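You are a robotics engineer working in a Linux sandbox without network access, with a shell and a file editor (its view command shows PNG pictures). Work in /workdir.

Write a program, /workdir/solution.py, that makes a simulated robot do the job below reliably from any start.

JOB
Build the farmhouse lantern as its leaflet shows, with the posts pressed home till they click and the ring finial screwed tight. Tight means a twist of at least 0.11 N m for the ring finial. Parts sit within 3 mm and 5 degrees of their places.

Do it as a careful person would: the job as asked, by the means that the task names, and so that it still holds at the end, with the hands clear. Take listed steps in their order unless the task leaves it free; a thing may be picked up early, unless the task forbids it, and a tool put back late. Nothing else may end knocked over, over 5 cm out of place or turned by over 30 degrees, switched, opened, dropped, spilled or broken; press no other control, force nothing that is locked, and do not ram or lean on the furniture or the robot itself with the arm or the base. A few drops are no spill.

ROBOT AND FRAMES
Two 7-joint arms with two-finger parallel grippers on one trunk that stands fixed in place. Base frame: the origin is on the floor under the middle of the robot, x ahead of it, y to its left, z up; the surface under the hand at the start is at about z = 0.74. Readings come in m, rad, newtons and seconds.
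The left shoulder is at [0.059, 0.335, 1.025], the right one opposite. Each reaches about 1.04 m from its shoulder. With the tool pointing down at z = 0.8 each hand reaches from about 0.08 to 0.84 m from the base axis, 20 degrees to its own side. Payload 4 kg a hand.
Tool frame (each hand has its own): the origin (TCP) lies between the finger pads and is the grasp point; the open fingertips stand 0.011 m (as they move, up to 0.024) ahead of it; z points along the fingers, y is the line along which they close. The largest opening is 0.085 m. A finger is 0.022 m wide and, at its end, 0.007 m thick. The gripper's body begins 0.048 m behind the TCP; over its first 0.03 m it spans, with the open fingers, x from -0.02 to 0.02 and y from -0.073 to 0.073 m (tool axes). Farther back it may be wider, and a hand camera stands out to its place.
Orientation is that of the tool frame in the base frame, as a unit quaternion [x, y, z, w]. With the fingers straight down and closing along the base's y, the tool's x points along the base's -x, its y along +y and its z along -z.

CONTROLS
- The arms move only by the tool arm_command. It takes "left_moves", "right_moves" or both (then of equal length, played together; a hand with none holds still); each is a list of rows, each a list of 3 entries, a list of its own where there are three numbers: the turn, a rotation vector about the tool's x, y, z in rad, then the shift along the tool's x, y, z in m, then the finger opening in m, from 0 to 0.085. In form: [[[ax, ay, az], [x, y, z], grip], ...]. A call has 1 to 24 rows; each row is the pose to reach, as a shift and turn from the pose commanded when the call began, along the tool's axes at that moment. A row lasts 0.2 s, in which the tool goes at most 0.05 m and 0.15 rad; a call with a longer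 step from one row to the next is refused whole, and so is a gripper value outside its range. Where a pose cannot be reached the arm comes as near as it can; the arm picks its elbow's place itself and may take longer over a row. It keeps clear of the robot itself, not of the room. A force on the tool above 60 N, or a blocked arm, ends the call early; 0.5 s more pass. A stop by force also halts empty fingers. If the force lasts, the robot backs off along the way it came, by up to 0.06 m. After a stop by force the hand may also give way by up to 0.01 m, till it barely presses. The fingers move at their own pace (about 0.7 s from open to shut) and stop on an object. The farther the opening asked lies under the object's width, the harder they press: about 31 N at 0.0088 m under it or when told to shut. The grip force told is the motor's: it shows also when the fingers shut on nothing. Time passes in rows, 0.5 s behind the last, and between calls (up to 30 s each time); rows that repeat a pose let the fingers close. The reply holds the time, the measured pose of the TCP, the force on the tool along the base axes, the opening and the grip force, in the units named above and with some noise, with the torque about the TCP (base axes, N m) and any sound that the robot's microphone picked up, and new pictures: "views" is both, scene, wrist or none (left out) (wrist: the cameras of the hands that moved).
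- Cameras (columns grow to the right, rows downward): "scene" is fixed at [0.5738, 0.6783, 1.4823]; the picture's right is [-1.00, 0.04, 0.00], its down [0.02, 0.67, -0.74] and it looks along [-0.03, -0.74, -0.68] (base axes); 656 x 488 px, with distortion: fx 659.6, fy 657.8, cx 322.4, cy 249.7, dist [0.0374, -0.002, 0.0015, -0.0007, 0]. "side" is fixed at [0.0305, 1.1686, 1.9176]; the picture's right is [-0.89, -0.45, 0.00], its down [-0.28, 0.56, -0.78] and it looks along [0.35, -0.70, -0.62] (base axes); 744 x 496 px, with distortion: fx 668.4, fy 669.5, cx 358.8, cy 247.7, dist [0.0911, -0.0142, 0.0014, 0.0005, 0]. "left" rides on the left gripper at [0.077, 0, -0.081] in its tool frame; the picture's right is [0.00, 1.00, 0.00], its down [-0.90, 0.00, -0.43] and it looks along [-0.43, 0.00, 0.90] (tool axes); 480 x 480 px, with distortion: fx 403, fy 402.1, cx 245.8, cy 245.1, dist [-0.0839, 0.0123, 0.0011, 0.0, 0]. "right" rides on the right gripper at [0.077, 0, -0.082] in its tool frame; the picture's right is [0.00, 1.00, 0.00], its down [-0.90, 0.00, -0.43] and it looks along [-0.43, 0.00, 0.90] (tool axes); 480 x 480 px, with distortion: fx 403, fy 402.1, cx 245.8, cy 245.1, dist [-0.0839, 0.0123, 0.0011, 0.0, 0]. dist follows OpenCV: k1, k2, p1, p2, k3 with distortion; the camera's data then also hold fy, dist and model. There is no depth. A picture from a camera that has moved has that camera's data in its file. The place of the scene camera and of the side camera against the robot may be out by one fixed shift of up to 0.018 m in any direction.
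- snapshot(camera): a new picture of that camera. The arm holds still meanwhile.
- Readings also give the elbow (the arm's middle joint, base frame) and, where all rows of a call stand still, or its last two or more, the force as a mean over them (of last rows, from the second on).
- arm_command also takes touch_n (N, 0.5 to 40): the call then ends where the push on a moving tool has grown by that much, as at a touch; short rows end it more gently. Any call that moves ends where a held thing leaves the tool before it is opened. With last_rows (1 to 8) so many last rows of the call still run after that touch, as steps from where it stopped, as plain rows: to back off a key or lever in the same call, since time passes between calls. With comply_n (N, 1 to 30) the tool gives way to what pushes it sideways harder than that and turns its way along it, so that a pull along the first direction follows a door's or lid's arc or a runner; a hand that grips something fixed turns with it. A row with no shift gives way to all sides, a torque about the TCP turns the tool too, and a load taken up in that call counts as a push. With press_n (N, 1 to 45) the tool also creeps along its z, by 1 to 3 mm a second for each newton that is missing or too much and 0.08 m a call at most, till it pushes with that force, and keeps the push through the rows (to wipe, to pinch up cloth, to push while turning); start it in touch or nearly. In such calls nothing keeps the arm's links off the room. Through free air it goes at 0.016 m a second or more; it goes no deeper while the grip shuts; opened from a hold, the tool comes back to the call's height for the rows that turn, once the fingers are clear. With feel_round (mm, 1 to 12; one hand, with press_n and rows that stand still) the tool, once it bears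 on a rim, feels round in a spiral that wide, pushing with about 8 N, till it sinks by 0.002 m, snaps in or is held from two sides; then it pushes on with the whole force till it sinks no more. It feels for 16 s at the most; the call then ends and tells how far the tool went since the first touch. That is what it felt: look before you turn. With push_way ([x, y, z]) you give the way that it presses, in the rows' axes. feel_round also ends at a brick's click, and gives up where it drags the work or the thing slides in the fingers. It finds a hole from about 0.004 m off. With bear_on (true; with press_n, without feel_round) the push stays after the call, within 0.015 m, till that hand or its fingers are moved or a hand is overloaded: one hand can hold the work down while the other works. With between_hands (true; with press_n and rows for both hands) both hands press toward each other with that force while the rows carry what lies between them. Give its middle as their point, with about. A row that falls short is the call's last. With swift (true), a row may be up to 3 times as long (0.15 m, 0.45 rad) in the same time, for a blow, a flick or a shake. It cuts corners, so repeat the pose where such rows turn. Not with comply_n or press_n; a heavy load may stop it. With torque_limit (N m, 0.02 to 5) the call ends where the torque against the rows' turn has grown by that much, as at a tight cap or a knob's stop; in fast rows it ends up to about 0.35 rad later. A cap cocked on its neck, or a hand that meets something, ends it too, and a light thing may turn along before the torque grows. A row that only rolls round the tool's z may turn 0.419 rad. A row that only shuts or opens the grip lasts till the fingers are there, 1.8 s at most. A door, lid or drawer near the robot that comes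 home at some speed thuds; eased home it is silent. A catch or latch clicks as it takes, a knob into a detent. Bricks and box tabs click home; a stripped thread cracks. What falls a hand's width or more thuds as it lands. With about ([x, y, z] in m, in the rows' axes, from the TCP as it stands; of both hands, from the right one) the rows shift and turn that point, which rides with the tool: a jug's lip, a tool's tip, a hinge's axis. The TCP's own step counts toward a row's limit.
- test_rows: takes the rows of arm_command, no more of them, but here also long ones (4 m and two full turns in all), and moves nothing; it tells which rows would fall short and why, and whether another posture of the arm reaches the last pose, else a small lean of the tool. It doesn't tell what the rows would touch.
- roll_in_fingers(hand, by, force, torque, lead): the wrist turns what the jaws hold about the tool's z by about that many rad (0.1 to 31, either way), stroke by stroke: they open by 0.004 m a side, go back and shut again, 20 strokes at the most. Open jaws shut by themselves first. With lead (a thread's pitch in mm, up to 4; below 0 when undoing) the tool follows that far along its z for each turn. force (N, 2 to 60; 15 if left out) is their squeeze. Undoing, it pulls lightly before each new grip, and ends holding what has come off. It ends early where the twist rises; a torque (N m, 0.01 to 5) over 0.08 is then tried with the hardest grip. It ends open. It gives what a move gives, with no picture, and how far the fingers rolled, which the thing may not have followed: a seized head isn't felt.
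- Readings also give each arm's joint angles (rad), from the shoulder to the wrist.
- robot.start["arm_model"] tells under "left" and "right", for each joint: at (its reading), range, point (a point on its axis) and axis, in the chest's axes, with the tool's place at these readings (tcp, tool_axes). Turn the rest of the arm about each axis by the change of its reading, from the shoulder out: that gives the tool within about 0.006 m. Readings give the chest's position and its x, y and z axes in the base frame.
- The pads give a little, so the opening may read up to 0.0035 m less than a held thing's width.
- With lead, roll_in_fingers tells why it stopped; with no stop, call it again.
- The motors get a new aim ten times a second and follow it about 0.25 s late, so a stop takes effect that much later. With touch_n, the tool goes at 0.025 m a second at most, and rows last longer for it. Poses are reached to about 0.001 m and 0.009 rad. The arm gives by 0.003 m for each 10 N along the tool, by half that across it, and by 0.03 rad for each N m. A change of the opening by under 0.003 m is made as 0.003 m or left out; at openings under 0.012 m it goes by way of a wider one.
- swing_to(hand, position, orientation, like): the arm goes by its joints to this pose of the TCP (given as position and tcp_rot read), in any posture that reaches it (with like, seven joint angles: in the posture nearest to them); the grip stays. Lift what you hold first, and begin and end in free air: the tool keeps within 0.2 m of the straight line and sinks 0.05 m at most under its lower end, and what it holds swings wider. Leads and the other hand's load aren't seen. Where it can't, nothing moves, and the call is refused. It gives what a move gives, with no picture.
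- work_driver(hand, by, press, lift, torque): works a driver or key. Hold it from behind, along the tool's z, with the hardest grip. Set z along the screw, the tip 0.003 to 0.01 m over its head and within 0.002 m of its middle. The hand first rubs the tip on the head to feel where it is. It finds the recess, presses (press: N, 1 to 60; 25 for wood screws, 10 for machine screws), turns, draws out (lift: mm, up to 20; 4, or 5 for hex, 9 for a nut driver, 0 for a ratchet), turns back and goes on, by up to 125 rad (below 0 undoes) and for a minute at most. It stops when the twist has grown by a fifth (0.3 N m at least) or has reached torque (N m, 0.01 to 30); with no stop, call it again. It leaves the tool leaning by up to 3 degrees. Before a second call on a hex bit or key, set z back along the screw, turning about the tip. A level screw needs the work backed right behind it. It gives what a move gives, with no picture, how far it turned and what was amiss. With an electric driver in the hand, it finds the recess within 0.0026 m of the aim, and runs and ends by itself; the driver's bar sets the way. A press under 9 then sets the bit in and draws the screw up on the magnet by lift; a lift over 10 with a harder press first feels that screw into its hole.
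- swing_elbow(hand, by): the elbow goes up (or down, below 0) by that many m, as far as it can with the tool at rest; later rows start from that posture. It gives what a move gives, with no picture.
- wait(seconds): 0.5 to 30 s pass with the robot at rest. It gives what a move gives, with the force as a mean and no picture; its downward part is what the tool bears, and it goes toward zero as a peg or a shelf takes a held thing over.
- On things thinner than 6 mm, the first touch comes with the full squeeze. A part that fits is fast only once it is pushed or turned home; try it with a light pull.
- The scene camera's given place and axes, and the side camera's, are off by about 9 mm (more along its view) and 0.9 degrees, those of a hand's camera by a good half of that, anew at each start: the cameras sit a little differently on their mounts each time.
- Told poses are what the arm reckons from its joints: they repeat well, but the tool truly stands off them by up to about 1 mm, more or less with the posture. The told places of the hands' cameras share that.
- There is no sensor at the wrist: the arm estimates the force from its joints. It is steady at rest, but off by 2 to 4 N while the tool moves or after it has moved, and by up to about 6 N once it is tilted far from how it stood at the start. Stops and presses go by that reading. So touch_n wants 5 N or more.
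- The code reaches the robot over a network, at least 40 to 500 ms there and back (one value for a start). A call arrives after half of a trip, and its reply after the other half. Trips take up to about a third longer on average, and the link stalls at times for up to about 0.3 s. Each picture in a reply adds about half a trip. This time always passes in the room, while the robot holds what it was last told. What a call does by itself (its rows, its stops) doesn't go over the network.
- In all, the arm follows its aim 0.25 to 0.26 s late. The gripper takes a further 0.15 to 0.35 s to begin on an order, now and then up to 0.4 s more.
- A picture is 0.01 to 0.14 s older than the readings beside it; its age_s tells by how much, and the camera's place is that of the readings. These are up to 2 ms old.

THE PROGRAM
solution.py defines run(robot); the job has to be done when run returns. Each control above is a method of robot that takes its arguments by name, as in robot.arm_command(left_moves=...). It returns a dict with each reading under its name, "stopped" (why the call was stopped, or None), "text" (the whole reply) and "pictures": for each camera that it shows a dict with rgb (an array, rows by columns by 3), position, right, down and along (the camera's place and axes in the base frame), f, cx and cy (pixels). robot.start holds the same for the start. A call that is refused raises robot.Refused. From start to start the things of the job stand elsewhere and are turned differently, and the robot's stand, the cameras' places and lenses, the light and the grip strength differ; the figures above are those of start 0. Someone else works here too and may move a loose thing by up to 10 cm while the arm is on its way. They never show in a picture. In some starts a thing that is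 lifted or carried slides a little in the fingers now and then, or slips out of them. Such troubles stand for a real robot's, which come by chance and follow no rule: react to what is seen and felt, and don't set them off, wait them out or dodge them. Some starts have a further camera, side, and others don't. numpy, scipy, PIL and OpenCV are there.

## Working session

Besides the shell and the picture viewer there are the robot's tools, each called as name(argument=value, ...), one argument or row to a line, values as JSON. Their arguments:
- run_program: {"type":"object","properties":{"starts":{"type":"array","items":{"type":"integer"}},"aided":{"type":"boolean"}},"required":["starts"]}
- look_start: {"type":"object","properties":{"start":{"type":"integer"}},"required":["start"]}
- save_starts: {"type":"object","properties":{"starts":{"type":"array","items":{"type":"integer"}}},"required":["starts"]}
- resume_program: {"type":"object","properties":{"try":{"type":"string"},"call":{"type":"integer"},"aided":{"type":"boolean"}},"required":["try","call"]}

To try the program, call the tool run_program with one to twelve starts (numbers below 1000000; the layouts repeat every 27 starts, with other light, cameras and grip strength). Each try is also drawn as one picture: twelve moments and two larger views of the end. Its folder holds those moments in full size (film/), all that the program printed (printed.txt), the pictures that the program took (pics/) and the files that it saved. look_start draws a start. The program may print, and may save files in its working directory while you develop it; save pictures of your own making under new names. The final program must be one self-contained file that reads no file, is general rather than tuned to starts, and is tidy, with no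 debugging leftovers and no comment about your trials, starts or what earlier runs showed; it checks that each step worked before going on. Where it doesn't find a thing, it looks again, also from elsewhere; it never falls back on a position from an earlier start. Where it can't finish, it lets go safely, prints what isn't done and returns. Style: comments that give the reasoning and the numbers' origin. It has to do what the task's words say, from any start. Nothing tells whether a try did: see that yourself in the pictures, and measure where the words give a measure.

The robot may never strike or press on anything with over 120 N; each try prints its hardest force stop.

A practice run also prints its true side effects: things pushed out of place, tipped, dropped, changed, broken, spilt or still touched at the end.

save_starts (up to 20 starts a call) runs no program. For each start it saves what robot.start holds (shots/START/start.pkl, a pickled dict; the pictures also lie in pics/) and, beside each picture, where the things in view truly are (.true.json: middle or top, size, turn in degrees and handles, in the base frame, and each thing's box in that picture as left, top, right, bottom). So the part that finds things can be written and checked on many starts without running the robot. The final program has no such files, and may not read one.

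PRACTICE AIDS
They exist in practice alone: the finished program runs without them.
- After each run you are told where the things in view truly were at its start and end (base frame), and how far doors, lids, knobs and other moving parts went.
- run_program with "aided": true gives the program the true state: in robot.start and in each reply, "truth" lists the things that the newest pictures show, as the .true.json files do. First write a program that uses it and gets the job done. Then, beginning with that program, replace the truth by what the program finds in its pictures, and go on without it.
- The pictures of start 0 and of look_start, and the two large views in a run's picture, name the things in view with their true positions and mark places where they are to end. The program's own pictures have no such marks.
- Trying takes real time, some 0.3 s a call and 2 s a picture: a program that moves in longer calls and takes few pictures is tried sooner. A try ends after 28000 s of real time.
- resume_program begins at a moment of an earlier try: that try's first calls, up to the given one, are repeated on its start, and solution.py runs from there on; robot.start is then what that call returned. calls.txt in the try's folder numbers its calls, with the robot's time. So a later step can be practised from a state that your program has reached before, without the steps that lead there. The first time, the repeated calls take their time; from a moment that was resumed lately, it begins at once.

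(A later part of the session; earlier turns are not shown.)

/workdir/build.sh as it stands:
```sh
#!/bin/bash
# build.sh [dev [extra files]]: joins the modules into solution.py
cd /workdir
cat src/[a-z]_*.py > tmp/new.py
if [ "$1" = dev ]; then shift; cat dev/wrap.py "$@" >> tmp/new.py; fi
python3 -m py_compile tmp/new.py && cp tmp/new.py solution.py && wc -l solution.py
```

```bash
cd /workdir && cat src/c_parts.py
```

```text
# ------------------------------------------------------------------------------------------
# The kit. All measures are in mm, taken from close pictures of the parts and from the jaws.
# ------------------------------------------------------------------------------------------

PITCH = 52.0          # sockets, dowels and panels lie this far from the lantern's axis
POST_LENGTH = 130.0   # from shoulder to top, without tenon and dowel
CHIMNEY_TOP = 65.3    # above the roof's lip
DISC_SEAT = 66.1      # the disc's underside is rounded off, and stands that much higher
STUD_TOP = 83.0
CORNERS = [(a * PITCH, b * PITCH) for a in (1, -1) for b in (1, -1)]


def base_shape():
    """Origin: the middle of the top face."""
    s = Shape()
    s.loft(rectangle(68, 68, -24), rectangle(68, 68, 0), "high")
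    s.loft(circle(27.8, -12), circle(27.8, 0), "high", hole=True)
    for x, y in CORNERS:
        s.loft(rectangle(6.4, 6.4, -12, x, y), rectangle(6.4, 6.4, 0, x, y), "high", hole=True)
    return s


def holder_shape():
    """Both edges of the rim count, or a fit would take the outer one for the inner one."""
    s = Shape(dark=True)
    s.loft(circle(27, 0), circle(27, 26), "low sides")
    s.dark = False
    s.loft(circle(27, 0), circle(27, 26), "high", solid=False)
    s.loft(circle(24, 4), circle(24, 26), "high", hole=True)
    return s


def wreath_shape():
    s = Shape(dark=True, leaves=4)
    s.torus(37, 8, shift(0, 0, 8), 96)
    return s


def candle_shape():
    s = Shape()
    s.loft(circle(23.4, 0), circle(23.4, 78))
    return s


def post_shape():
    """Origin: the shoulder over the tenon. Each side has a groove 7.2 wide and 4 deep."""
    s = Shape()
    side = np.array([[10, -10, 0], [10, -3.6, 0], [6, -3.6, 0], [6, 3.6, 0], [10, 3.6, 0]])
    loop = np.vstack([apply(turn(Z * k * np.pi / 2), side) for k in range(4)])
    s.loft(loop, loop + Z * POST_LENGTH, solid=False)
    for x, y, _ in rectangle(6.8, 6.8, 0):
        s.solid(box(3.2, 3.2, 0, POST_LENGTH, x, y))
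    s.solid(box(6, 6, 0, POST_LENGTH))
    s.loft(rectangle(5.5, 5.5, -11), rectangle(6, 6, 0), "low sides")
    s.loft(circle(4, POST_LENGTH), circle(4, POST_LENGTH + 8), "sides")
    s.solid(circle(4, POST_LENGTH + 8, count=8), circle(2.5, POST_LENGTH + 11, count=8))
    return s


def panel_shape():
    """Origin: the middle of the lower edge; x is across. Bars 10.5 x 6, diagonals 7 x 4. Its ends are alike."""
    s = Shape(dark=True)
    half = np.array([(0, 43.5, 0), (0, 45.5, 2), (0, 45.5, 127), (0, 43.5, 129)])
    outline = np.vstack([half, half[::-1] * (1, -1, 1)])
    s.loft(outline - 3 * X, outline + 3 * X, solid=False)
    for sign in (1, -1):
        for window in ([(-31, -54), (31, -54), (0, -6.4)], [(35, -47.3), (35, 47.3), (4.2, 0)]):
            loop = np.array([(0, sign * y, 64.5 + sign * z) for y, z in window])
            for i, depth in enumerate((3, 2, 2)):
                a, b = loop[i], loop[(i + 1) % 3]
                for face in (X, -X):
                    s.edge(a + depth * face, b + depth * face, np.cross(X, b - a), face)
        s.solid(box(3, 5, 2, 129, 0, sign * 40.5))
        s.solid(box(3, 43.5, 59.5 + sign * 59.5, 69.5 + sign * 59.5))
        s.solid([(x, sign * y, 64.5 + y * 54.5 / 35.5 + z) for x in (2, -2) for y in (35.5, -35.5) for z in (6.4, -6.4)])
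    return s


def frame_shape():
    s = Shape()
    s.loft(rectangle(68, 68, 0), rectangle(68, 68, 12), solid=False)
    s.loft(rectangle(40, 40, 0), rectangle(40, 40, 12), "high", hole=True)
    for x, y in CORNERS:
        s.loft(circle(4.55, 0, x, y), circle(4.55, 12, x, y), "high", hole=True)
    for side in (54, -54):
        s.solid(box(68, 14, 0, 12, 0, side))
        s.solid(box(14, 68, 0, 12, side, 0))
    return s


def roof_shape():
    """Origin: the middle of the lip's underside."""
    s = Shape(dark=True)
    eave, verge, neck = rectangle(56, 56, 8), rectangle(56, 56, 11.5), rectangle(16, 16, 42)
    s.loft(rectangle(38.7, 38.7, 0), rectangle(38.7, 38.7, 8), "low sides")
    s.loft(eave, verge, "low sides", above=neck)
    s.loft(verge, neck, "low sides", below=eave)
    s.loft(neck, rectangle(16, 16, CHIMNEY_TOP), "high sides")
    s.dark = False
    s.loft(circle(3, CHIMNEY_TOP), circle(3, STUD_TOP - 1), "sides")
    return s


def disc_shape():
    s = Shape()
    s.loft(circle(25, 1), circle(25, 8.5), above=circle(23.5, 10))
    s.loft(circle(25, 8.5), circle(23.5, 10), "high", below=circle(25, 1))
    s.loft(circle(3.5, 0), circle(3.5, 10), "high", hole=True)
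    return s


def finial_shape():
    """Origin: the middle of the foot's underside; the ring lies in the x-z plane."""
    s = Shape(dark=True)
    s.torus(18, 3.3, shift(0, 0, 32.3) @ turn(X * np.pi / 2), 48)
    s.loft(circle(11, 0, count=48), circle(8, 13.5, count=48))
    return s


def post_marks():
    """What tells a post's top from its foot: the dowel is thinner than the tenon."""
    s = Shape(spacing=0.5)
    s.loft(rectangle(5.5, 5.5, -11), rectangle(6, 6, 0), "sides")
    s.loft(circle(4, POST_LENGTH), circle(4, POST_LENGTH + 8), "sides")
    s.solid(box(10, 10, 0, POST_LENGTH))
    return s


def candle_marks():
    """The wick."""
    s = Shape(spacing=0.5)
    s.loft(circle(0.8, 80.5, count=12), circle(0.8, 86, count=12), "sides")
    s.solid(circle(23.4, 0, count=24), circle(23.4, 78, count=24))
    return s


def fingertip(opening):
    """How far the fingertips stand ahead of the TCP: they swing on links 57 mm long."""
    return (24 - 57 + np.sqrt(57 ** 2 - (opening / MM / 2 - 6) ** 2)) * MM


class Grasp:
    """T is the tool's pose in the part's frame; cost is how much less sure it is than the best."""

    def __init__(self, T, width, cost):
        self.T, self.width, self.cost = T, width, cost


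def pinch(point, closing, width, bites, leans, approach=-Z, cost=0.0):
    """Grasps that shut along closing on a point, with the fingertips so far beyond it (the first
    of the bites is best), and the hand leaning about that line by these degrees, either way."""
    grasps = []
    for way in (closing, -closing):
        square = pose(np.c_[np.cross(way, approach), way, approach], np.array(point) * MM)
        for lean in sorted({sign * lean for lean in leans for sign in (1, -1)}):
            for rank, bite in enumerate(bites):
                T = square @ turn(Y * lean * DEG) @ shift(0, 0, bite * MM - fingertip(width * MM))
                grasps.append(Grasp(T, width * MM, cost + 0.5 * rank + (lean / 25) ** 2))
    return grasps


def nip(point, closing, width, bites, leans, approach, cost):
    """As pinch, for something flat on the board and a hand that leans far: only one corner of the
    22 mm wide pads gets down to it, so the bite counts to that corner."""
    grasps = []
    for lean, (rank, bite), sign in product_of(np.array(leans) * DEG, enumerate(bites), (1, -1)):
        corner = (bite * np.tan(lean) - min(bite / max(np.tan(lean), 1e-6), 22 * np.cos(lean))) / 2
        leant = shift(sign * corner * MM, 0, bite * MM) @ turn(Y * sign * lean) @ shift(sign * 11 * MM, 0, -fingertip(width * MM))
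        grasps += [Grasp(pose(np.c_[np.cross(way, approach), way, approach], np.array(point) * MM) @ leant, width * MM, cost + 0.5 * rank + 2 * lean)
                   for way in (closing, -closing) if lean or sign > 0]
    return grasps


class Kind:
    """What is known of one sort of part beforehand.
    turns:   how many turns about its z leave it the same (0: it is round)
    rests:   the directions in it that can point down when it lies still, the proper one first
    grasps:  those in which it can be set into the lantern
    lifts:   further grasps, for when it has fallen over
    entry:   how far above its seat it first meets the lantern
    feet:    the points that meet the lantern first
    early:   how far above its seat the way straight down ends
    play:    how far it can sit off the middle of its seat
    cant:    by how many degrees it can lean there, which helps an arm at full stretch
    marks:   the details that tell its ends apart, if they look alike from afar"""

    def __init__(self, name, shape, colour, turns, rests, grasps=(), lifts=(), entry=0.0, feet=((0, 0, 0),), early=0.0,
                 play=0.5, cant=3.0, marks=None):
        self.name, self.shape, self.colour, self.turns, self.marks = name, shape, colour, turns, marks
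        self.grasps, self.lifts = list(grasps), list(lifts) + list(grasps)
        self.rests = [swing(unit(down), -Z) for down in rests]
        self.entry, self.feet, self.early, self.play = entry * MM, np.array(feet) * MM, early * MM, play * MM
        self.cant = cant * DEG
        self.spins = np.array([turn(Z * 2 * np.pi * k / (turns or 24)) for k in range(turns or 24)])

    @property
    def on_board(self):
        """Lots of ways to leave it on the bare board, the best lot first. What is tall and thin stands
        only in a rack; if the hand can't lay it flat, it is leant over and let go. What lies is
        easiest to take again if its top points away from the robot."""
        size, yaws = np.ptp(self.shape.corners, axis=0), [turn(Z * yaw * DEG) for yaw in range(0, 360, 30)]
        lying = [yaw @ rest for yaw in yaws for rest in self.rests[1:]]
        lots = [[T for T in lying if unit(T[:2, 2])[0] > 0.4], lying]
        if size[2] < 4 * size.min():
            return [yaws[:12 // (self.turns or 12)]] + [lot for lot in lots if lot]
        return lots + [[yaw @ turn(Y * lean * DEG) for yaw in yaws] for lean in (65, 40)]

    def upended(self, T):
        return T @ turn_about(self.shape.middle, X * np.pi)

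    def nearest(self, T, like):
        """The pose that puts the part where T does, turned about its axis to be most like another."""
        yaw = yaw_of(inv(T) @ like)
        return T @ turn(Z * (yaw - wrap(yaw, 2 * np.pi / self.turns) if self.turns else yaw))


SLIGHT, STEEP, FAR = (0, 7, 14, 22), (0, 7, 14, 22, 30, 40, 50), (15, 30, 45, 60)

BASE = Kind("base", base_shape(), "white", 4, [-Z])
HOLDER = Kind("candle holder", holder_shape(), "black", 0, [-Z, X],
              pinch((0, 0, 21), Y, 54, (5, 3), SLIGHT),
              pinch((0, 0, 13), Y, 54, (8,), STEEP, X) + pinch((0, 0, 5), Y, 54, (4,), STEEP, Z),
              entry=12, play=0.8)
# The finger inside the wreath meets the holder's rim, so the wreath drops the last 12.5 mm.
WREATH = Kind("wreath", wreath_shape(), "green", 0, [-Z],
              pinch((0, 37, 8), Y, 18, (4, 2.5), SLIGHT), entry=16, early=12.5, play=3)
CANDLE = Kind("candle", candle_shape(), "white", 0, [-Z, X],
              pinch((0, 0, 58), Y, 46.7, (16, 10), STEEP),
              pinch((0, 0, 14), Y, 46.7, (10,), SLIGHT, X) + pinch((0, 0, 45), Y, 46.7, (10,), STEEP, X),
              entry=22.5, marks=candle_marks())
# A post that lies close beside something is lifted by an end, or with the hand tipped sideways: it rolls to suit the pads.
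BY_SHAFT = [grasp for z in (15, 45, 85, 115) for grasp in nip((0, 0, z), Y, 20, (7,), (0,) + FAR, X, cost=2)]
TIPPED = [grasp for z in (5, 35, 65, 95, 125) for tip in (turn(Z * 12 * DEG), turn(Z * -12 * DEG))
          for grasp in nip((0, 0, z), apply(tip, Y), 20, (4,), (0, 20), apply(tip, X), cost=4)]
BY_END = [grasp for z, width in ((-13, 11.5), (143, 8)) for grasp in pinch((0, 0, z), Y, width, (4,), (0, 10), X, cost=4)]
POST = Kind("post", post_shape(), "white", 4, [-Z, X],
            pinch((0, 0, 110), Y, 20, (18,), STEEP),
            pinch((0, 0, 45), Y, 20, (7, 4), SLIGHT, X) + pinch((0, 0, 20), Y, 20, (6, 3), SLIGHT, X, cost=1)
            + BY_SHAFT + TIPPED + BY_END,
            entry=11, feet=[(0, 0, -11)], play=0.3, marks=post_marks())
# A panel that lies is lifted by a bar, with one finger in a window; one that is on edge, by the faces of a bar.
BY_BAR = [grasp for point, closing in [((0, 0, z), Z) for z in (5, 124)] + [((0, y, z), Y) for y in (40.5, -40.5) for z in (50, 80)]
          for grasp in nip(point, closing, 10, (2, 1), (0,) + FAR, X, cost=(closing is Z) + 0.5 * (point[2] > 64))]
ON_EDGE = [grasp for point, approach in [((0, 0, 5), Z)] + [((0, 40.5, z), -Y) for z in (15, 55, 110)]
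           for grasp in pinch(point, X, 6, (6,), (0, 15, 30, 45), approach, cost=1)]
PANEL = Kind("panel", panel_shape(), "black", 2, [-Z, X],
             pinch((0, 0, 122), X, 6, (14,), STEEP), BY_BAR + ON_EDGE,
             entry=POST_LENGTH, feet=[(0, 43, 0), (0, -43, 0)])
FRAME = Kind("top frame", frame_shape(), "white", 4, [-Z],
             pinch((0, 54, 7), Y, 28, (3.5, 1.5, 0), SLIGHT + (30,)), nip((0, 54, 6), Y, 28, (4,), FAR, -Z, cost=2),
             entry=11, feet=[(x, y, 0) for x, y in CORNERS])
ROOF = Kind("roof", roof_shape(), "black", 4, [-Z, (0.8, 0, 0.6)],
            pinch((0, 0, 56), Y, 32, (8, 5), STEEP + (65, 80, 95)),
            entry=8, feet=rectangle(38, 38, 0), play=1.2)
DISC = Kind("disc", disc_shape(), "white", 0, [-Z],
            pinch((0, 0, 5), Y, 50, (5, 3, 1.5), SLIGHT), nip((0, 0, 5), Y, 50, (3, 2), FAR, -Z, cost=2),
            entry=STUD_TOP - DISC_SEAT)
# The finial is taken from above by the faces of its ring; where it lies, across the ring, to be
# set on from the side. Lying, it tips by 9 degrees. Its thread begins 1.1 mm inside its foot.
RING = 32.3 * Z
ASTRIDE = pinch(RING, Y, 6.6, (17,), (0,))
OVER_RACK = pinch(RING, Y, 6.6, (13, 11), (0,), cost=1)   # the fingertips stay above a rack that it stands next to
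SKEWS = {skew: apply(turn(Y * skew * DEG), X) for skew in (0, 15, -15, 30, -30, 40, -40)}
ACROSS = [grasp for skew, way in SKEWS.items() for grasp in pinch(RING, way, 42.6, (4, 3, 2), (0, 9, 18), Y, cost=1 + abs(skew) / 30)]
BY_RIM = [grasp for skew, way in SKEWS.items() for grasp in nip(RING, way, 42.6, (4, 3), FAR[1:], Y, cost=2 + abs(skew) / 30)]
# In a tight corner it is lifted by the wire, with one finger in the ring. A whole pad bears on its
# two edges there, and both have to reach 2 mm past the wire's middle, or they squeeze the ring out.
BY_WIRE = [grasp for way in (apply(turn(Y * skew * DEG), Z) for skew in range(-120, 121, 30))
           for grasp in nip(RING + 15.5 * way, way, 11.5, (4, 3, 2.2), (0,), Y, cost=4)
           + nip(RING + 18 * way, way, 7.5, (3.5, 2.2), FAR[1:], Y, cost=4)]
# With the camera on the side of its foot, the hand would meet the roof.
FINIAL = Kind("ring finial", finial_shape(), "black", 2, [-Z, apply(turn(X * 8.8 * DEG), Y)],
              ASTRIDE + OVER_RACK + [grasp for grasp in ACROSS if grasp.T[2, 0] > 0],
              BY_RIM + BY_WIRE + [grasp for grasp in ACROSS if grasp.T[2, 0] < 0],
              entry=1.1, play=0.3, cant=4.5)
```

```bash
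cd /workdir && cat dev/force.py; grep -h "left the tool" runs/0{1,2,3}*/log.txt | grep -v "     " | sed 's/^\[[^]]*\] //; s/[0-9]//g' | cut -c1-50 | sort | uniq -c | sort -rn | head -30
```

```text
# ---- development only: lets chosen parts fall on their way, to exercise the recovery ----
_travel = Worker.travel
def _dropping(self, hand, tool, joints, make_room=True):
    if 'rng' not in _STATE:
        _STATE['rng'] = rng = np.random.default_rng(int(self.first_views[0].image.sum()) % 1000003)
        kinds = {CANDLE: 0.2, POST: 0.5, PANEL: 0.6, FRAME: 0.15, ROOF: 0.15, DISC: 0.5, FINIAL: 0.5}
        _STATE['drops'] = {k: int(rng.integers(4)) if k in (POST, PANEL) else 0 for k in kinds if rng.random() < kinds[k]}
        print('     drops', {k.name: n for k, n in _STATE['drops'].items()})
    part, rng = hand.load, _STATE['rng']
    if part and _STATE['drops'].get(part.kind) == len(self.scene.fitted(part.kind)):
        del _STATE['drops'][part.kind]
        self.get_clear(hand)
        route = self.space(hand).route(hand.joints, joints)
        f = rng.random()
        if route:
            q = hand.joints + f * (route[0] - hand.joints)
            hand.swing_to(hand.forward(q)[1][0], q)
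        where = part.middle
        hand.load = None
        hand.grip(min(part.width + 0.03, WIDE_OPEN))
        hand.grip(0.0)
        hand.load = part
        raise Mishap(f"FORCED DROP of the {part.kind.name} at {f:.2f} {np.round(where, 3)}")
    return _travel(self, hand, tool, joints, make_room)
Worker.travel = _dropping
      4 pressing post  home: stopped in row  (right hand):
      3 pressing post  home: stopped in row  (left hand): 
      2 ring finial: stopped (right hand): the held thing 
      2 post : stopped (right hand): the held thing left t
      2 panel : stopped in row  (right hand): the held thi
      2 panel : stopped (left hand): the held thing left t
      2 candle holder: stopped (right hand): the held thin
      1 top frame: stopped in row  (right hand): the held 
      1 standing the finial up: stopped in row  (right han
      1 roof: stopped (right hand): the held thing left th
      1 ring finial: stopped in row  (right hand): the hel
      1 post : stopped in row  (left hand): the held thing
      1 post : stopped (left hand): the held thing left th
      1 panel : stopped in row  (left hand): the held thin
      1 making room round the base: stopped in row  (left 
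```

```bash
cd /workdir && sed -i 's/kinds = {CANDLE.*/kinds = {HOLDER: 0.25, WREATH: 0.25, CANDLE: 0.25, POST: 0.5, PANEL: 0.4, FRAME: 0.2, ROOF: 0.25, DISC: 0.3, FINIAL: 0.4}/; s/f = rng.random()$/f = 0.7 * rng.random()/' dev/force.py && grep -n "kinds =\|f = " dev/force.py && ./build.sh dev dev/force.py
```

```text
8:        kinds = {HOLDER: 0.25, WREATH: 0.25, CANDLE: 0.25, POST: 0.5, PANEL: 0.4, FRAME: 0.2, ROOF: 0.25, DISC: 0.3, FINIAL: 0.4}
16:        f = 0.7 * rng.random()
3064 solution.py
```

run_program(
  starts=[298,299,301,302,304,308,309,312,313,315,318,322],
  aided=true,
)

```text
start 298: the program ran to its end; ended at 1249 s after 671 calls; force stops 0; side effects: none; picture: runs/034_start298/film.png
truly, at the start (base frame, m): candle holder middle [0.571, -0.225, 0.762], turned 105.0 degrees; boxwood candle ring middle [0.68, -0.205, 0.757], turned -90.0 degrees; pillar candle middle [0.8, -0.019, 0.788], turned -154.0 degrees; cross panel middle [0.575, 0.305, 0.813], turned -90.0 degrees; cross panel middle [0.64, 0.305, 0.813], turned -90.0 degrees; cross panel middle [0.705, 0.305, 0.813], turned -90.0 degrees; cross panel middle [0.77, 0.305, 0.813], turned -90.0 degrees; top frame middle [0.828, -0.343, 0.758], turned -24.0 degrees; lantern roof middle [0.582, -0.399, 0.79], turned -127.0 degrees; roof disc middle [0.555, 0.103, 0.762], turned -90.0 degrees; corner post middle [0.575, 0.175, 0.83], turned -90.0 degrees; corner post middle [0.64, 0.175, 0.83], turned -90.0 degrees; corner post middle [0.705, 0.175, 0.83], turned -90.0 degrees; corner post middle [0.77, 0.175, 0.83], turned -90.0 degrees; ring finial middle [0.504, -0.137, 0.752], turned -140.0 degrees; lantern base middle [0.66, -0.015, 0.761], turned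 -90.0 degrees
truly, at the end (base frame, m): candle holder middle [0.66, -0.015, 0.774], turned 120.0 degrees; boxwood candle ring middle [0.659, -0.015, 0.781], turned -61.0 degrees; pillar candle middle [0.66, -0.015, 0.804], turned 176.0 degrees; cross panel middle [0.712, -0.016, 0.837], turned -90.0 degrees; cross panel middle [0.66, 0.036, 0.837], turned -1.0 degrees; cross panel middle [0.66, -0.068, 0.837], turned -1.0 degrees; cross panel middle [0.608, -0.016, 0.837], turned -90.0 degrees; top frame middle [0.659, -0.016, 0.909], turned 0.0 degrees; lantern roof middle [0.659, -0.016, 0.949], turned -90.0 degrees; roof disc middle [0.658, -0.017, 0.978], turned -30.0 degrees; corner post middle [0.608, 0.037, 0.838], turned -90.0 degrees; corner post middle [0.608, -0.067, 0.838], turned -90.0 degrees; corner post middle [0.712, 0.036, 0.838], turned -90.0 degrees; corner post middle [0.712, -0.068, 0.838], turned -90.0 degrees; ring finial middle [0.659, -0.016, 1.01], turned 145.0 degrees
mishaps 1 | [664 1229s] The lantern is built.

start 299: the program ran to its end; ended at 1710 s after 857 calls; force stops 0; side effects: none; picture: runs/034_start299/film.png
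truly, at the start (base frame, m): candle holder middle [0.521, -0.323, 0.762], turned 165.0 degrees; boxwood candle ring middle [0.684, -0.282, 0.757], turned -80.0 degrees; pillar candle middle [0.736, -0.175, 0.788], turned -105.0 degrees; cross panel middle [0.525, 0.205, 0.813], turned -90.0 degrees; cross panel middle [0.59, 0.205, 0.813], turned -90.0 degrees; cross panel middle [0.655, 0.205, 0.813], turned -90.0 degrees; cross panel middle [0.72, 0.205, 0.813], turned -90.0 degrees; top frame middle [0.742, -0.494, 0.759], turned 157.0 degrees; lantern roof middle [0.552, -0.499, 0.79], turned 105.0 degrees; roof disc middle [0.505, 0.003, 0.762], turned -90.0 degrees; corner post middle [0.525, 0.075, 0.83], turned -90.0 degrees; corner post middle [0.59, 0.075, 0.83], turned -90.0 degrees; corner post middle [0.655, 0.075, 0.83], turned -90.0 degrees; corner post middle [0.72, 0.075, 0.83], turned -90.0 degrees; ring finial middle [0.596, -0.284, 0.756], turned 32.0 degrees; lantern base middle [0.61, -0.115, 0.761], turned -90.0 degrees
truly, at the end (base frame, m): candle holder middle [0.601, -0.119, 0.774], turned 179.0 degrees; boxwood candle ring middle [0.603, -0.12, 0.781], turned -67.0 degrees; pillar candle middle [0.601, -0.118, 0.804], turned -104.0 degrees; cross panel middle [0.654, -0.12, 0.837], turned -91.0 degrees; cross panel middle [0.55, -0.118, 0.837], turned -92.0 degrees; cross panel middle [0.604, -0.067, 0.837], turned -1.0 degrees; cross panel middle [0.601, -0.172, 0.837], turned -2.0 degrees; top frame middle [0.602, -0.12, 0.909], turned 88.0 degrees; lantern roof middle [0.602, -0.12, 0.949], turned 87.0 degrees; roof disc middle [0.601, -0.12, 0.978], turned -25.0 degrees; corner post middle [0.551, -0.066, 0.838], turned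 -91.0 degrees; corner post middle [0.549, -0.17, 0.838], turned 178.0 degrees; corner post middle [0.655, -0.069, 0.838], turned -92.0 degrees; corner post middle [0.653, -0.173, 0.838], turned -91.0 degrees; ring finial middle [0.602, -0.12, 1.01], turned 123.0 degrees
mishaps 4 | [851 1692s] The lantern is built.

start 301: the program ran to its end; ended at 1444 s after 741 calls; force stops 0; side effects: none; picture: runs/034_start301/film.png
truly, at the start (base frame, m): candle holder middle [0.619, -0.252, 0.762], turned -156.0 degrees; boxwood candle ring middle [0.716, -0.241, 0.757], turned 176.0 degrees; pillar candle middle [0.777, -0.094, 0.788], turned 108.0 degrees; cross panel middle [0.575, 0.255, 0.813], turned -90.0 degrees; cross panel middle [0.64, 0.255, 0.813], turned -90.0 degrees; cross panel middle [0.705, 0.255, 0.813], turned -90.0 degrees; cross panel middle [0.77, 0.255, 0.813], turned -90.0 degrees; top frame middle [0.838, -0.419, 0.757], turned 72.0 degrees; lantern roof middle [0.541, -0.394, 0.79], turned 130.0 degrees; roof disc middle [0.555, 0.053, 0.762], turned -90.0 degrees; corner post middle [0.575, 0.125, 0.83], turned -90.0 degrees; corner post middle [0.64, 0.125, 0.83], turned -90.0 degrees; corner post middle [0.705, 0.125, 0.83], turned -90.0 degrees; corner post middle [0.77, 0.125, 0.83], turned -90.0 degrees; ring finial middle [0.506, -0.247, 0.751], turned 168.0 degrees; lantern base middle [0.66, -0.065, 0.761], turned -90.0 degrees
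truly, at the end (base frame, m): candle holder middle [0.66, -0.065, 0.774], turned -128.0 degrees; boxwood candle ring middle [0.659, -0.066, 0.781], turned -169.0 degrees; pillar candle middle [0.66, -0.064, 0.804], turned 123.0 degrees; cross panel middle [0.712, -0.065, 0.837], turned -90.0 degrees; cross panel middle [0.66, -0.014, 0.837], turned 0.0 degrees; cross panel middle [0.66, -0.117, 0.837], turned 0.0 degrees; cross panel middle [0.608, -0.066, 0.837], turned -90.0 degrees; top frame middle [0.66, -0.066, 0.909], turned 89.0 degrees; lantern roof middle [0.66, -0.066, 0.949], turned 178.0 degrees; roof disc middle [0.66, -0.066, 0.978], turned -47.0 degrees; corner post middle [0.609, -0.013, 0.838], turned -90.0 degrees; corner post middle [0.608, -0.117, 0.838], turned -90.0 degrees; corner post middle [0.713, -0.013, 0.838], turned -91.0 degrees; corner post middle [0.712, -0.117, 0.838], turned -91.0 degrees; ring finial middle [0.66, -0.066, 1.01], turned 99.0 degrees
mishaps 2 | [734 1425s] The lantern is built.

start 302: the program ran to its end; ended at 1515 s after 779 calls; force stops 0; side effects: none; picture: runs/034_start302/film.png
truly, at the start (base frame, m): candle holder middle [0.525, -0.21, 0.762], turned -79.0 degrees; boxwood candle ring middle [0.68, -0.205, 0.757], turned -90.0 degrees; pillar candle middle [0.767, -0.234, 0.788], turned -157.0 degrees; cross panel middle [0.575, 0.305, 0.813], turned -90.0 degrees; cross panel middle [0.64, 0.305, 0.813], turned -90.0 degrees; cross panel middle [0.705, 0.305, 0.813], turned -90.0 degrees; cross panel middle [0.77, 0.305, 0.813], turned -90.0 degrees; top frame middle [0.755, -0.35, 0.763], turned -90.0 degrees; lantern roof middle [0.578, -0.451, 0.788], turned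 -22.0 degrees; roof disc middle [0.555, 0.103, 0.762], turned -90.0 degrees; corner post middle [0.575, 0.175, 0.83], turned -90.0 degrees; corner post middle [0.64, 0.175, 0.83], turned -90.0 degrees; corner post middle [0.705, 0.175, 0.83], turned -90.0 degrees; corner post middle [0.77, 0.175, 0.83], turned -90.0 degrees; ring finial middle [0.503, -0.146, 0.75], turned 164.0 degrees; lantern base middle [0.66, -0.015, 0.761], turned -90.0 degrees
truly, at the end (base frame, m): candle holder middle [0.66, -0.016, 0.774], turned -51.0 degrees; boxwood candle ring middle [0.66, -0.016, 0.781], turned -63.0 degrees; pillar candle middle [0.661, -0.016, 0.804], turned -142.0 degrees; cross panel middle [0.712, -0.018, 0.837], turned -91.0 degrees; cross panel middle [0.661, 0.035, 0.837], turned -1.0 degrees; cross panel middle [0.659, -0.069, 0.837], turned -1.0 degrees; cross panel middle [0.608, -0.016, 0.837], turned -91.0 degrees; top frame middle [0.659, -0.017, 0.909], turned -91.0 degrees; lantern roof middle [0.659, -0.017, 0.949], turned -1.0 degrees; roof disc middle [0.658, -0.018, 0.978], turned -31.0 degrees; corner post middle [0.608, 0.036, 0.838], turned -90.0 degrees; corner post middle [0.607, -0.068, 0.838], turned -91.0 degrees; corner post middle [0.712, 0.035, 0.838], turned -90.0 degrees; corner post middle [0.711, -0.069, 0.838], turned -91.0 degrees; ring finial middle [0.659, -0.017, 1.01], turned -86.0 degrees
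mishaps 3 | [773 1499s] The lantern is built.

start 304: the program ran to its end; ended at 1543 s after 810 calls; force stops 0; side effects: none; picture: runs/034_start304/film.png
truly, at the start (base frame, m): candle holder middle [0.454, -0.371, 0.759], turned -148.0 degrees; boxwood candle ring middle [0.636, -0.309, 0.757], turned -96.0 degrees; pillar candle middle [0.743, -0.237, 0.788], turned -134.0 degrees; cross panel middle [0.525, 0.155, 0.813], turned -90.0 degrees; cross panel middle [0.59, 0.155, 0.813], turned -90.0 degrees; cross panel middle [0.655, 0.155, 0.813], turned -90.0 degrees; cross panel middle [0.72, 0.155, 0.813], turned -90.0 degrees; top frame middle [0.718, -0.586, 0.759], turned -26.0 degrees; lantern roof middle [0.531, -0.598, 0.789], turned 115.0 degrees; roof disc middle [0.505, -0.047, 0.762], turned -90.0 degrees; corner post middle [0.525, 0.025, 0.83], turned -90.0 degrees; corner post middle [0.59, 0.025, 0.83], turned -90.0 degrees; corner post middle [0.655, 0.025, 0.83], turned -90.0 degrees; corner post middle [0.72, 0.025, 0.83], turned -90.0 degrees; ring finial middle [0.532, -0.367, 0.756], turned -151.0 degrees; lantern base middle [0.61, -0.165, 0.761], turned -90.0 degrees
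truly, at the end (base frame, m): candle holder middle [0.622, -0.176, 0.774], turned -148.0 degrees; boxwood candle ring middle [0.621, -0.175, 0.781], turned -82.0 degrees; pillar candle middle [0.623, -0.177, 0.804], turned -132.0 degrees; cross panel middle [0.673, -0.175, 0.837], turned -90.0 degrees; cross panel middle [0.621, -0.227, 0.837], turned 180.0 degrees; cross panel middle [0.569, -0.176, 0.837], turned -90.0 degrees; cross panel middle [0.622, -0.124, 0.837], turned 0.0 degrees; top frame middle [0.621, -0.176, 0.909], turned -1.0 degrees; lantern roof middle [0.622, -0.176, 0.949], turned 179.0 degrees; roof disc middle [0.621, -0.176, 0.978], turned -62.0 degrees; corner post middle [0.673, -0.228, 0.838], turned -90.0 degrees; corner post middle [0.569, -0.124, 0.838], turned -90.0 degrees; corner post middle [0.569, -0.228, 0.838], turned 179.0 degrees; corner post middle [0.673, -0.124, 0.838], turned -90.0 degrees; ring finial middle [0.622, -0.176, 1.01], turned 108.0 degrees
mishaps 5 | [804 1526s] The lantern is built.

start 308: the program ran to its end; ended at 1475 s after 749 calls; force stops 0; side effects: none; picture: runs/034_start308/film.png
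truly, at the start (base frame, m): candle holder middle [0.477, -0.206, 0.762], turned 1.0 degrees; boxwood candle ring middle [0.665, -0.217, 0.757], turned 21.0 degrees; pillar candle middle [0.753, -0.088, 0.788], turned -28.0 degrees; cross panel middle [0.525, 0.305, 0.813], turned -90.0 degrees; cross panel middle [0.59, 0.305, 0.813], turned -90.0 degrees; cross panel middle [0.655, 0.305, 0.813], turned -90.0 degrees; cross panel middle [0.72, 0.305, 0.813], turned -90.0 degrees; top frame middle [0.764, -0.383, 0.759], turned -147.0 degrees; lantern roof middle [0.481, -0.328, 0.79], turned 71.0 degrees; roof disc middle [0.505, 0.103, 0.762], turned -90.0 degrees; corner post middle [0.525, 0.175, 0.83], turned -90.0 degrees; corner post middle [0.59, 0.175, 0.83], turned -90.0 degrees; corner post middle [0.655, 0.175, 0.83], turned -90.0 degrees; corner post middle [0.72, 0.175, 0.83], turned -90.0 degrees; ring finial middle [0.463, -0.131, 0.752], turned 89.0 degrees; lantern base middle [0.61, -0.015, 0.761], turned -90.0 degrees
truly, at the end (base frame, m): candle holder middle [0.611, -0.015, 0.774], turned 16.0 degrees; boxwood candle ring middle [0.61, -0.014, 0.781], turned 33.0 degrees; pillar candle middle [0.611, -0.015, 0.804], turned -16.0 degrees; cross panel middle [0.558, -0.015, 0.837], turned -90.0 degrees; cross panel middle [0.61, 0.037, 0.837], turned 0.0 degrees; cross panel middle [0.61, -0.067, 0.837], turned 0.0 degrees; cross panel middle [0.662, -0.014, 0.837], turned -90.0 degrees; top frame middle [0.61, -0.015, 0.909], turned 179.0 degrees; lantern roof middle [0.61, -0.015, 0.949], turned 88.0 degrees; roof disc middle [0.609, -0.015, 0.978], turned -122.0 degrees; corner post middle [0.558, 0.037, 0.838], turned -90.0 degrees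; corner post middle [0.662, 0.037, 0.838], turned -90.0 degrees; corner post middle [0.558, -0.067, 0.838], turned -90.0 degrees; corner post middle [0.662, -0.067, 0.838], turned -90.0 degrees; ring finial middle [0.61, -0.015, 1.01], turned 118.0 degrees
mishaps 3 | [743 1458s] The lantern is built.

start 309: the program ran to its end; ended at 1971 s after 871 calls; force stops 0; side effects: none; picture: runs/034_start309/film.png
truly, at the start (base frame, m): candle holder middle [0.51, -0.081, 0.761], turned -102.0 degrees; boxwood candle ring middle [0.673, -0.154, 0.757], turned -173.0 degrees; pillar candle middle [0.77, -0.129, 0.788], turned -85.0 degrees; cross panel middle [0.575, 0.305, 0.813], turned -90.0 degrees; cross panel middle [0.64, 0.305, 0.813], turned -90.0 degrees; cross panel middle [0.705, 0.305, 0.813], turned -90.0 degrees; cross panel middle [0.77, 0.305, 0.813], turned -90.0 degrees; top frame middle [0.734, -0.42, 0.759], turned 82.0 degrees; lantern roof middle [0.54, -0.313, 0.79], turned 54.0 degrees; roof disc middle [0.555, 0.103, 0.762], turned -90.0 degrees; corner post middle [0.575, 0.175, 0.83], turned -90.0 degrees; corner post middle [0.64, 0.175, 0.83], turned -90.0 degrees; corner post middle [0.705, 0.175, 0.83], turned -90.0 degrees; corner post middle [0.77, 0.175, 0.83], turned -90.0 degrees; ring finial middle [0.646, 0.107, 0.756], turned -114.0 degrees; lantern base middle [0.66, -0.015, 0.761], turned -90.0 degrees
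truly, at the end (base frame, m): candle holder middle [0.659, -0.018, 0.774], turned -70.0 degrees; boxwood candle ring middle [0.659, -0.017, 0.781], turned -175.0 degrees; pillar candle middle [0.659, -0.019, 0.804], turned -73.0 degrees; cross panel middle [0.711, -0.019, 0.837], turned -92.0 degrees; cross panel middle [0.66, 0.034, 0.837], turned -1.0 degrees; cross panel middle [0.657, -0.07, 0.837], turned -1.0 degrees; cross panel middle [0.607, -0.017, 0.837], turned -91.0 degrees; top frame middle [0.659, -0.018, 0.909], turned 178.0 degrees; lantern roof middle [0.658, -0.018, 0.949], turned 88.0 degrees; roof disc middle [0.657, -0.018, 0.978], turned 61.0 degrees; corner post middle [0.608, 0.036, 0.838], turned -91.0 degrees; corner post middle [0.606, -0.068, 0.838], turned -91.0 degrees; corner post middle [0.712, 0.033, 0.838], turned -91.0 degrees; corner post middle [0.71, -0.07, 0.838], turned -92.0 degrees; ring finial middle [0.658, -0.018, 1.01], turned -102.0 degrees
mishaps 4 | [865 1953s] The lantern is built.

start 312: the program ran to its end; ended at 1850 s after 878 calls; force stops 0; side effects: none; picture: runs/034_start312/film.png
truly, at the start (base frame, m): candle holder middle [0.555, -0.274, 0.762], turned 149.0 degrees; boxwood candle ring middle [0.675, -0.215, 0.757], turned -131.0 degrees; pillar candle middle [0.789, -0.276, 0.788], turned -139.0 degrees; cross panel middle [0.575, 0.255, 0.813], turned -90.0 degrees; cross panel middle [0.64, 0.255, 0.813], turned -90.0 degrees; cross panel middle [0.705, 0.255, 0.813], turned -90.0 degrees; cross panel middle [0.77, 0.255, 0.813], turned -90.0 degrees; top frame middle [0.818, -0.412, 0.759], turned -159.0 degrees; lantern roof middle [0.582, -0.465, 0.79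], turned 42.0 degrees; roof disc middle [0.555, 0.053, 0.762], turned -90.0 degrees; corner post middle [0.575, 0.125, 0.83], turned -90.0 degrees; corner post middle [0.64, 0.125, 0.83], turned -90.0 degrees; corner post middle [0.705, 0.125, 0.83], turned -90.0 degrees; corner post middle [0.77, 0.125, 0.83], turned -90.0 degrees; ring finial middle [0.546, -0.129, 0.756], turned -111.0 degrees; lantern base middle [0.66, -0.065, 0.761], turned -90.0 degrees
truly, at the end (base frame, m): candle holder middle [0.659, -0.066, 0.774], turned 105.0 degrees; boxwood candle ring middle [0.66, -0.066, 0.781], turned -116.0 degrees; pillar candle middle [0.659, -0.066, 0.804], turned -110.0 degrees; cross panel middle [0.712, -0.065, 0.837], turned -90.0 degrees; cross panel middle [0.608, -0.065, 0.837], turned -90.0 degrees; cross panel middle [0.659, -0.117, 0.837], turned 0.0 degrees; cross panel middle [0.66, -0.014, 0.837], turned 0.0 degrees; top frame middle [0.659, -0.066, 0.909], turned -90.0 degrees; lantern roof middle [0.659, -0.067, 0.949], turned 90.0 degrees; roof disc middle [0.659, -0.067, 0.978], turned -45.0 degrees; corner post middle [0.608, -0.013, 0.838], turned -90.0 degrees; corner post middle [0.712, -0.014, 0.838], turned -91.0 degrees; corner post middle [0.608, -0.117, 0.838], turned -90.0 degrees; corner post middle [0.712, -0.118, 0.838], turned -90.0 degrees; ring finial middle [0.659, -0.067, 1.01], turned 110.0 degrees
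mishaps 5 | [871 1831s] The lantern is built.

start 313: the program ran to its end; ended at 1418 s after 761 calls; force stops 0; side effects: none; picture: runs/034_start313/film.png
truly, at the start (base frame, m): candle holder middle [0.508, -0.075, 0.76], turned -124.0 degrees; boxwood candle ring middle [0.68, -0.1, 0.757], turned 170.0 degrees; pillar candle middle [0.799, -0.02, 0.788], turned 132.0 degrees; cross panel middle [0.575, 0.355, 0.813], turned -90.0 degrees; cross panel middle [0.64, 0.355, 0.813], turned -90.0 degrees; cross panel middle [0.705, 0.355, 0.813], turned -90.0 degrees; cross panel middle [0.77, 0.355, 0.813], turned -90.0 degrees; top frame middle [0.814, -0.319, 0.759], turned -59.0 degrees; lantern roof middle [0.534, -0.291, 0.79], turned -180.0 degrees; roof disc middle [0.555, 0.153, 0.762], turned -90.0 degrees; corner post middle [0.575, 0.225, 0.83], turned -90.0 degrees; corner post middle [0.64, 0.225, 0.83], turned -90.0 degrees; corner post middle [0.705, 0.225, 0.83], turned -90.0 degrees; corner post middle [0.77, 0.225, 0.83], turned -90.0 degrees; ring finial middle [0.538, 0.225, 0.776], turned 87.0 degrees; lantern base middle [0.66, 0.035, 0.761], turned -90.0 degrees
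truly, at the end (base frame, m): candle holder middle [0.659, 0.035, 0.774], turned 128.0 degrees; boxwood candle ring middle [0.66, 0.035, 0.781], turned -161.0 degrees; pillar candle middle [0.659, 0.036, 0.804], turned 111.0 degrees; cross panel middle [0.607, 0.035, 0.837], turned 90.0 degrees; cross panel middle [0.712, 0.035, 0.837], turned 90.0 degrees; cross panel middle [0.659, -0.017, 0.837], turned 180.0 degrees; cross panel middle [0.659, 0.087, 0.837], turned 180.0 degrees; top frame middle [0.66, 0.035, 0.909], turned -1.0 degrees; lantern roof middle [0.66, 0.035, 0.949], turned 88.0 degrees; roof disc middle [0.659, 0.034, 0.978], turned -123.0 degrees; corner post middle [0.712, 0.087, 0.838], turned -90.0 degrees; corner post middle [0.608, 0.087, 0.838], turned -90.0 degrees; corner post middle [0.712, -0.017, 0.838], turned -90.0 degrees; corner post middle [0.608, -0.017, 0.838], turned -91.0 degrees; ring finial middle [0.66, 0.035, 1.01], turned 148.0 degrees
mishaps 3 | [754 1400s] The lantern is built.

start 315: the program ran to its end; ended at 2244 s after 1108 calls; force stops 0; side effects: none; picture: runs/034_start315/film.png
truly, at the start (base frame, m): candle holder middle [0.547, -0.273, 0.762], turned -10.0 degrees; boxwood candle ring middle [0.654, -0.203, 0.757], turned -92.0 degrees; pillar candle middle [0.74, -0.255, 0.788], turned -90.0 degrees; cross panel middle [0.525, 0.255, 0.813], turned -90.0 degrees; cross panel middle [0.59, 0.255, 0.813], turned -90.0 degrees; cross panel middle [0.655, 0.255, 0.813], turned -90.0 degrees; cross panel middle [0.72, 0.255, 0.813], turned -90.0 degrees; top frame middle [0.762, -0.423, 0.76], turned -40.0 degrees; lantern roof middle [0.577, -0.468, 0.79], turned -163.0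 degrees; roof disc middle [0.505, 0.053, 0.762], turned -90.0 degrees; corner post middle [0.525, 0.125, 0.83], turned -90.0 degrees; corner post middle [0.59, 0.125, 0.83], turned -90.0 degrees; corner post middle [0.655, 0.125, 0.83], turned -90.0 degrees; corner post middle [0.72, 0.125, 0.83], turned -90.0 degrees; ring finial middle [0.467, 0.127, 0.756], turned 4.0 degrees; lantern base middle [0.61, -0.065, 0.761], turned -90.0 degrees
truly, at the end (base frame, m): candle holder middle [0.611, -0.065, 0.774], turned 19.0 degrees; boxwood candle ring middle [0.611, -0.066, 0.781], turned -92.0 degrees; pillar candle middle [0.611, -0.065, 0.804], turned -59.0 degrees; cross panel middle [0.559, -0.065, 0.837], turned 90.0 degrees; cross panel middle [0.663, -0.065, 0.837], turned 90.0 degrees; cross panel middle [0.61, -0.117, 0.837], turned 0.0 degrees; cross panel middle [0.61, -0.013, 0.837], turned 0.0 degrees; top frame middle [0.611, -0.065, 0.909], turned -91.0 degrees; lantern roof middle [0.611, -0.065, 0.949], turned 178.0 degrees; roof disc middle [0.611, -0.065, 0.978], turned 61.0 degrees; corner post middle [0.559, -0.013, 0.838], turned -89.0 degrees; corner post middle [0.663, -0.013, 0.838], turned -90.0 degrees; corner post middle [0.559, -0.117, 0.838], turned -90.0 degrees; corner post middle [0.663, -0.117, 0.838], turned -90.0 degrees; ring finial middle [0.611, -0.065, 1.01], turned -60.0 degrees
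mishaps 11 | [1102 2227s] The lantern is built.

start 318: the program ran to its end; ended at 2220 s after 947 calls; force stops 0; side effects: none; picture: runs/034_start318/film.png
truly, at the start (base frame, m): candle holder middle [0.52, -0.205, 0.762], turned -90.0 degrees; boxwood candle ring middle [0.652, -0.201, 0.757], turned -96.0 degrees; pillar candle middle [0.758, -0.207, 0.788], turned 4.0 degrees; cross panel middle [0.525, 0.305, 0.813], turned -90.0 degrees; cross panel middle [0.59, 0.305, 0.813], turned -90.0 degrees; cross panel middle [0.655, 0.305, 0.813], turned -90.0 degrees; cross panel middle [0.72, 0.305, 0.813], turned -90.0 degrees; top frame middle [0.743, -0.419, 0.759], turned -161.0 degrees; lantern roof middle [0.497, -0.375, 0.79], turned -155.0 degrees; roof disc middle [0.505, 0.103, 0.762], turned -90.0 degrees; corner post middle [0.525, 0.175, 0.83], turned -90.0 degrees; corner post middle [0.59, 0.175, 0.83], turned -90.0 degrees; corner post middle [0.655, 0.175, 0.83], turned -90.0 degrees; corner post middle [0.72, 0.175, 0.83], turned -90.0 degrees; ring finial middle [0.5, -0.133, 0.776], turned -90.0 degrees; lantern base middle [0.61, -0.015, 0.761], turned -90.0 degrees
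truly, at the end (base frame, m): candle holder middle [0.611, -0.015, 0.774], turned -61.0 degrees; boxwood candle ring middle [0.611, -0.015, 0.781], turned -80.0 degrees; pillar candle middle [0.61, -0.015, 0.804], turned 18.0 degrees; cross panel middle [0.558, -0.015, 0.837], turned -90.0 degrees; cross panel middle [0.61, 0.037, 0.837], turned 0.0 degrees; cross panel middle [0.61, -0.067, 0.837], turned 0.0 degrees; cross panel middle [0.662, -0.016, 0.837], turned -90.0 degrees; top frame middle [0.611, -0.015, 0.909], turned 179.0 degrees; lantern roof middle [0.611, -0.014, 0.949], turned 179.0 degrees; roof disc middle [0.611, -0.015, 0.978], turned 65.0 degrees; corner post middle [0.559, 0.037, 0.838], turned -90.0 degrees; corner post middle [0.663, 0.037, 0.838], turned -90.0 degrees; corner post middle [0.662, -0.067, 0.838], turned -90.0 degrees; corner post middle [0.558, -0.067, 0.838], turned 0.0 degrees; ring finial middle [0.611, -0.014, 1.01], turned -179.0 degrees
mishaps 6 | [940 2196s] The lantern is built.

start 322: the program ran to its end; ended at 1586 s after 817 calls; force stops 0; side effects: none; picture: runs/034_start322/film.png
truly, at the start (base frame, m): candle holder middle [0.52, -0.305, 0.762], turned -90.0 degrees; boxwood candle ring middle [0.643, -0.253, 0.757], turned -96.0 degrees; pillar candle middle [0.749, -0.128, 0.788], turned -152.0 degrees; cross panel middle [0.525, 0.205, 0.813], turned -90.0 degrees; cross panel middle [0.59, 0.205, 0.813], turned -90.0 degrees; cross panel middle [0.655, 0.205, 0.813], turned -90.0 degrees; cross panel middle [0.72, 0.205, 0.813], turned -90.0 degrees; top frame middle [0.714, -0.501, 0.76], turned -14.0 degrees; lantern roof middle [0.477, -0.437, 0.79], turned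 -157.0 degrees; roof disc middle [0.505, 0.003, 0.762], turned -90.0 degrees; corner post middle [0.525, 0.075, 0.83], turned -90.0 degrees; corner post middle [0.59, 0.075, 0.83], turned -90.0 degrees; corner post middle [0.655, 0.075, 0.83], turned -90.0 degrees; corner post middle [0.72, 0.075, 0.83], turned -90.0 degrees; ring finial middle [0.71, -0.375, 0.76], turned -23.0 degrees; lantern base middle [0.61, -0.115, 0.761], turned -90.0 degrees
truly, at the end (base frame, m): candle holder middle [0.611, -0.114, 0.774], turned -37.0 degrees; boxwood candle ring middle [0.61, -0.116, 0.781], turned -95.0 degrees; pillar candle middle [0.611, -0.114, 0.804], turned -158.0 degrees; cross panel middle [0.662, -0.114, 0.837], turned -90.0 degrees; cross panel middle [0.558, -0.115, 0.837], turned -90.0 degrees; cross panel middle [0.61, -0.063, 0.837], turned 0.0 degrees; cross panel middle [0.61, -0.166, 0.837], turned 0.0 degrees; top frame middle [0.611, -0.115, 0.909], turned -1.0 degrees; lantern roof middle [0.612, -0.114, 0.949], turned 179.0 degrees; roof disc middle [0.611, -0.115, 0.978], turned -46.0 degrees; corner post middle [0.559, -0.062, 0.838], turned -90.0 degrees; corner post middle [0.558, -0.166, 0.838], turned 180.0 degrees; corner post middle [0.663, -0.063, 0.838], turned -90.0 degrees; corner post middle [0.662, -0.167, 0.838], turned -90.0 degrees; ring finial middle [0.611, -0.114, 1.01], turned -19.0 degrees
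mishaps 3 | [810 1565s] The lantern is built.
```

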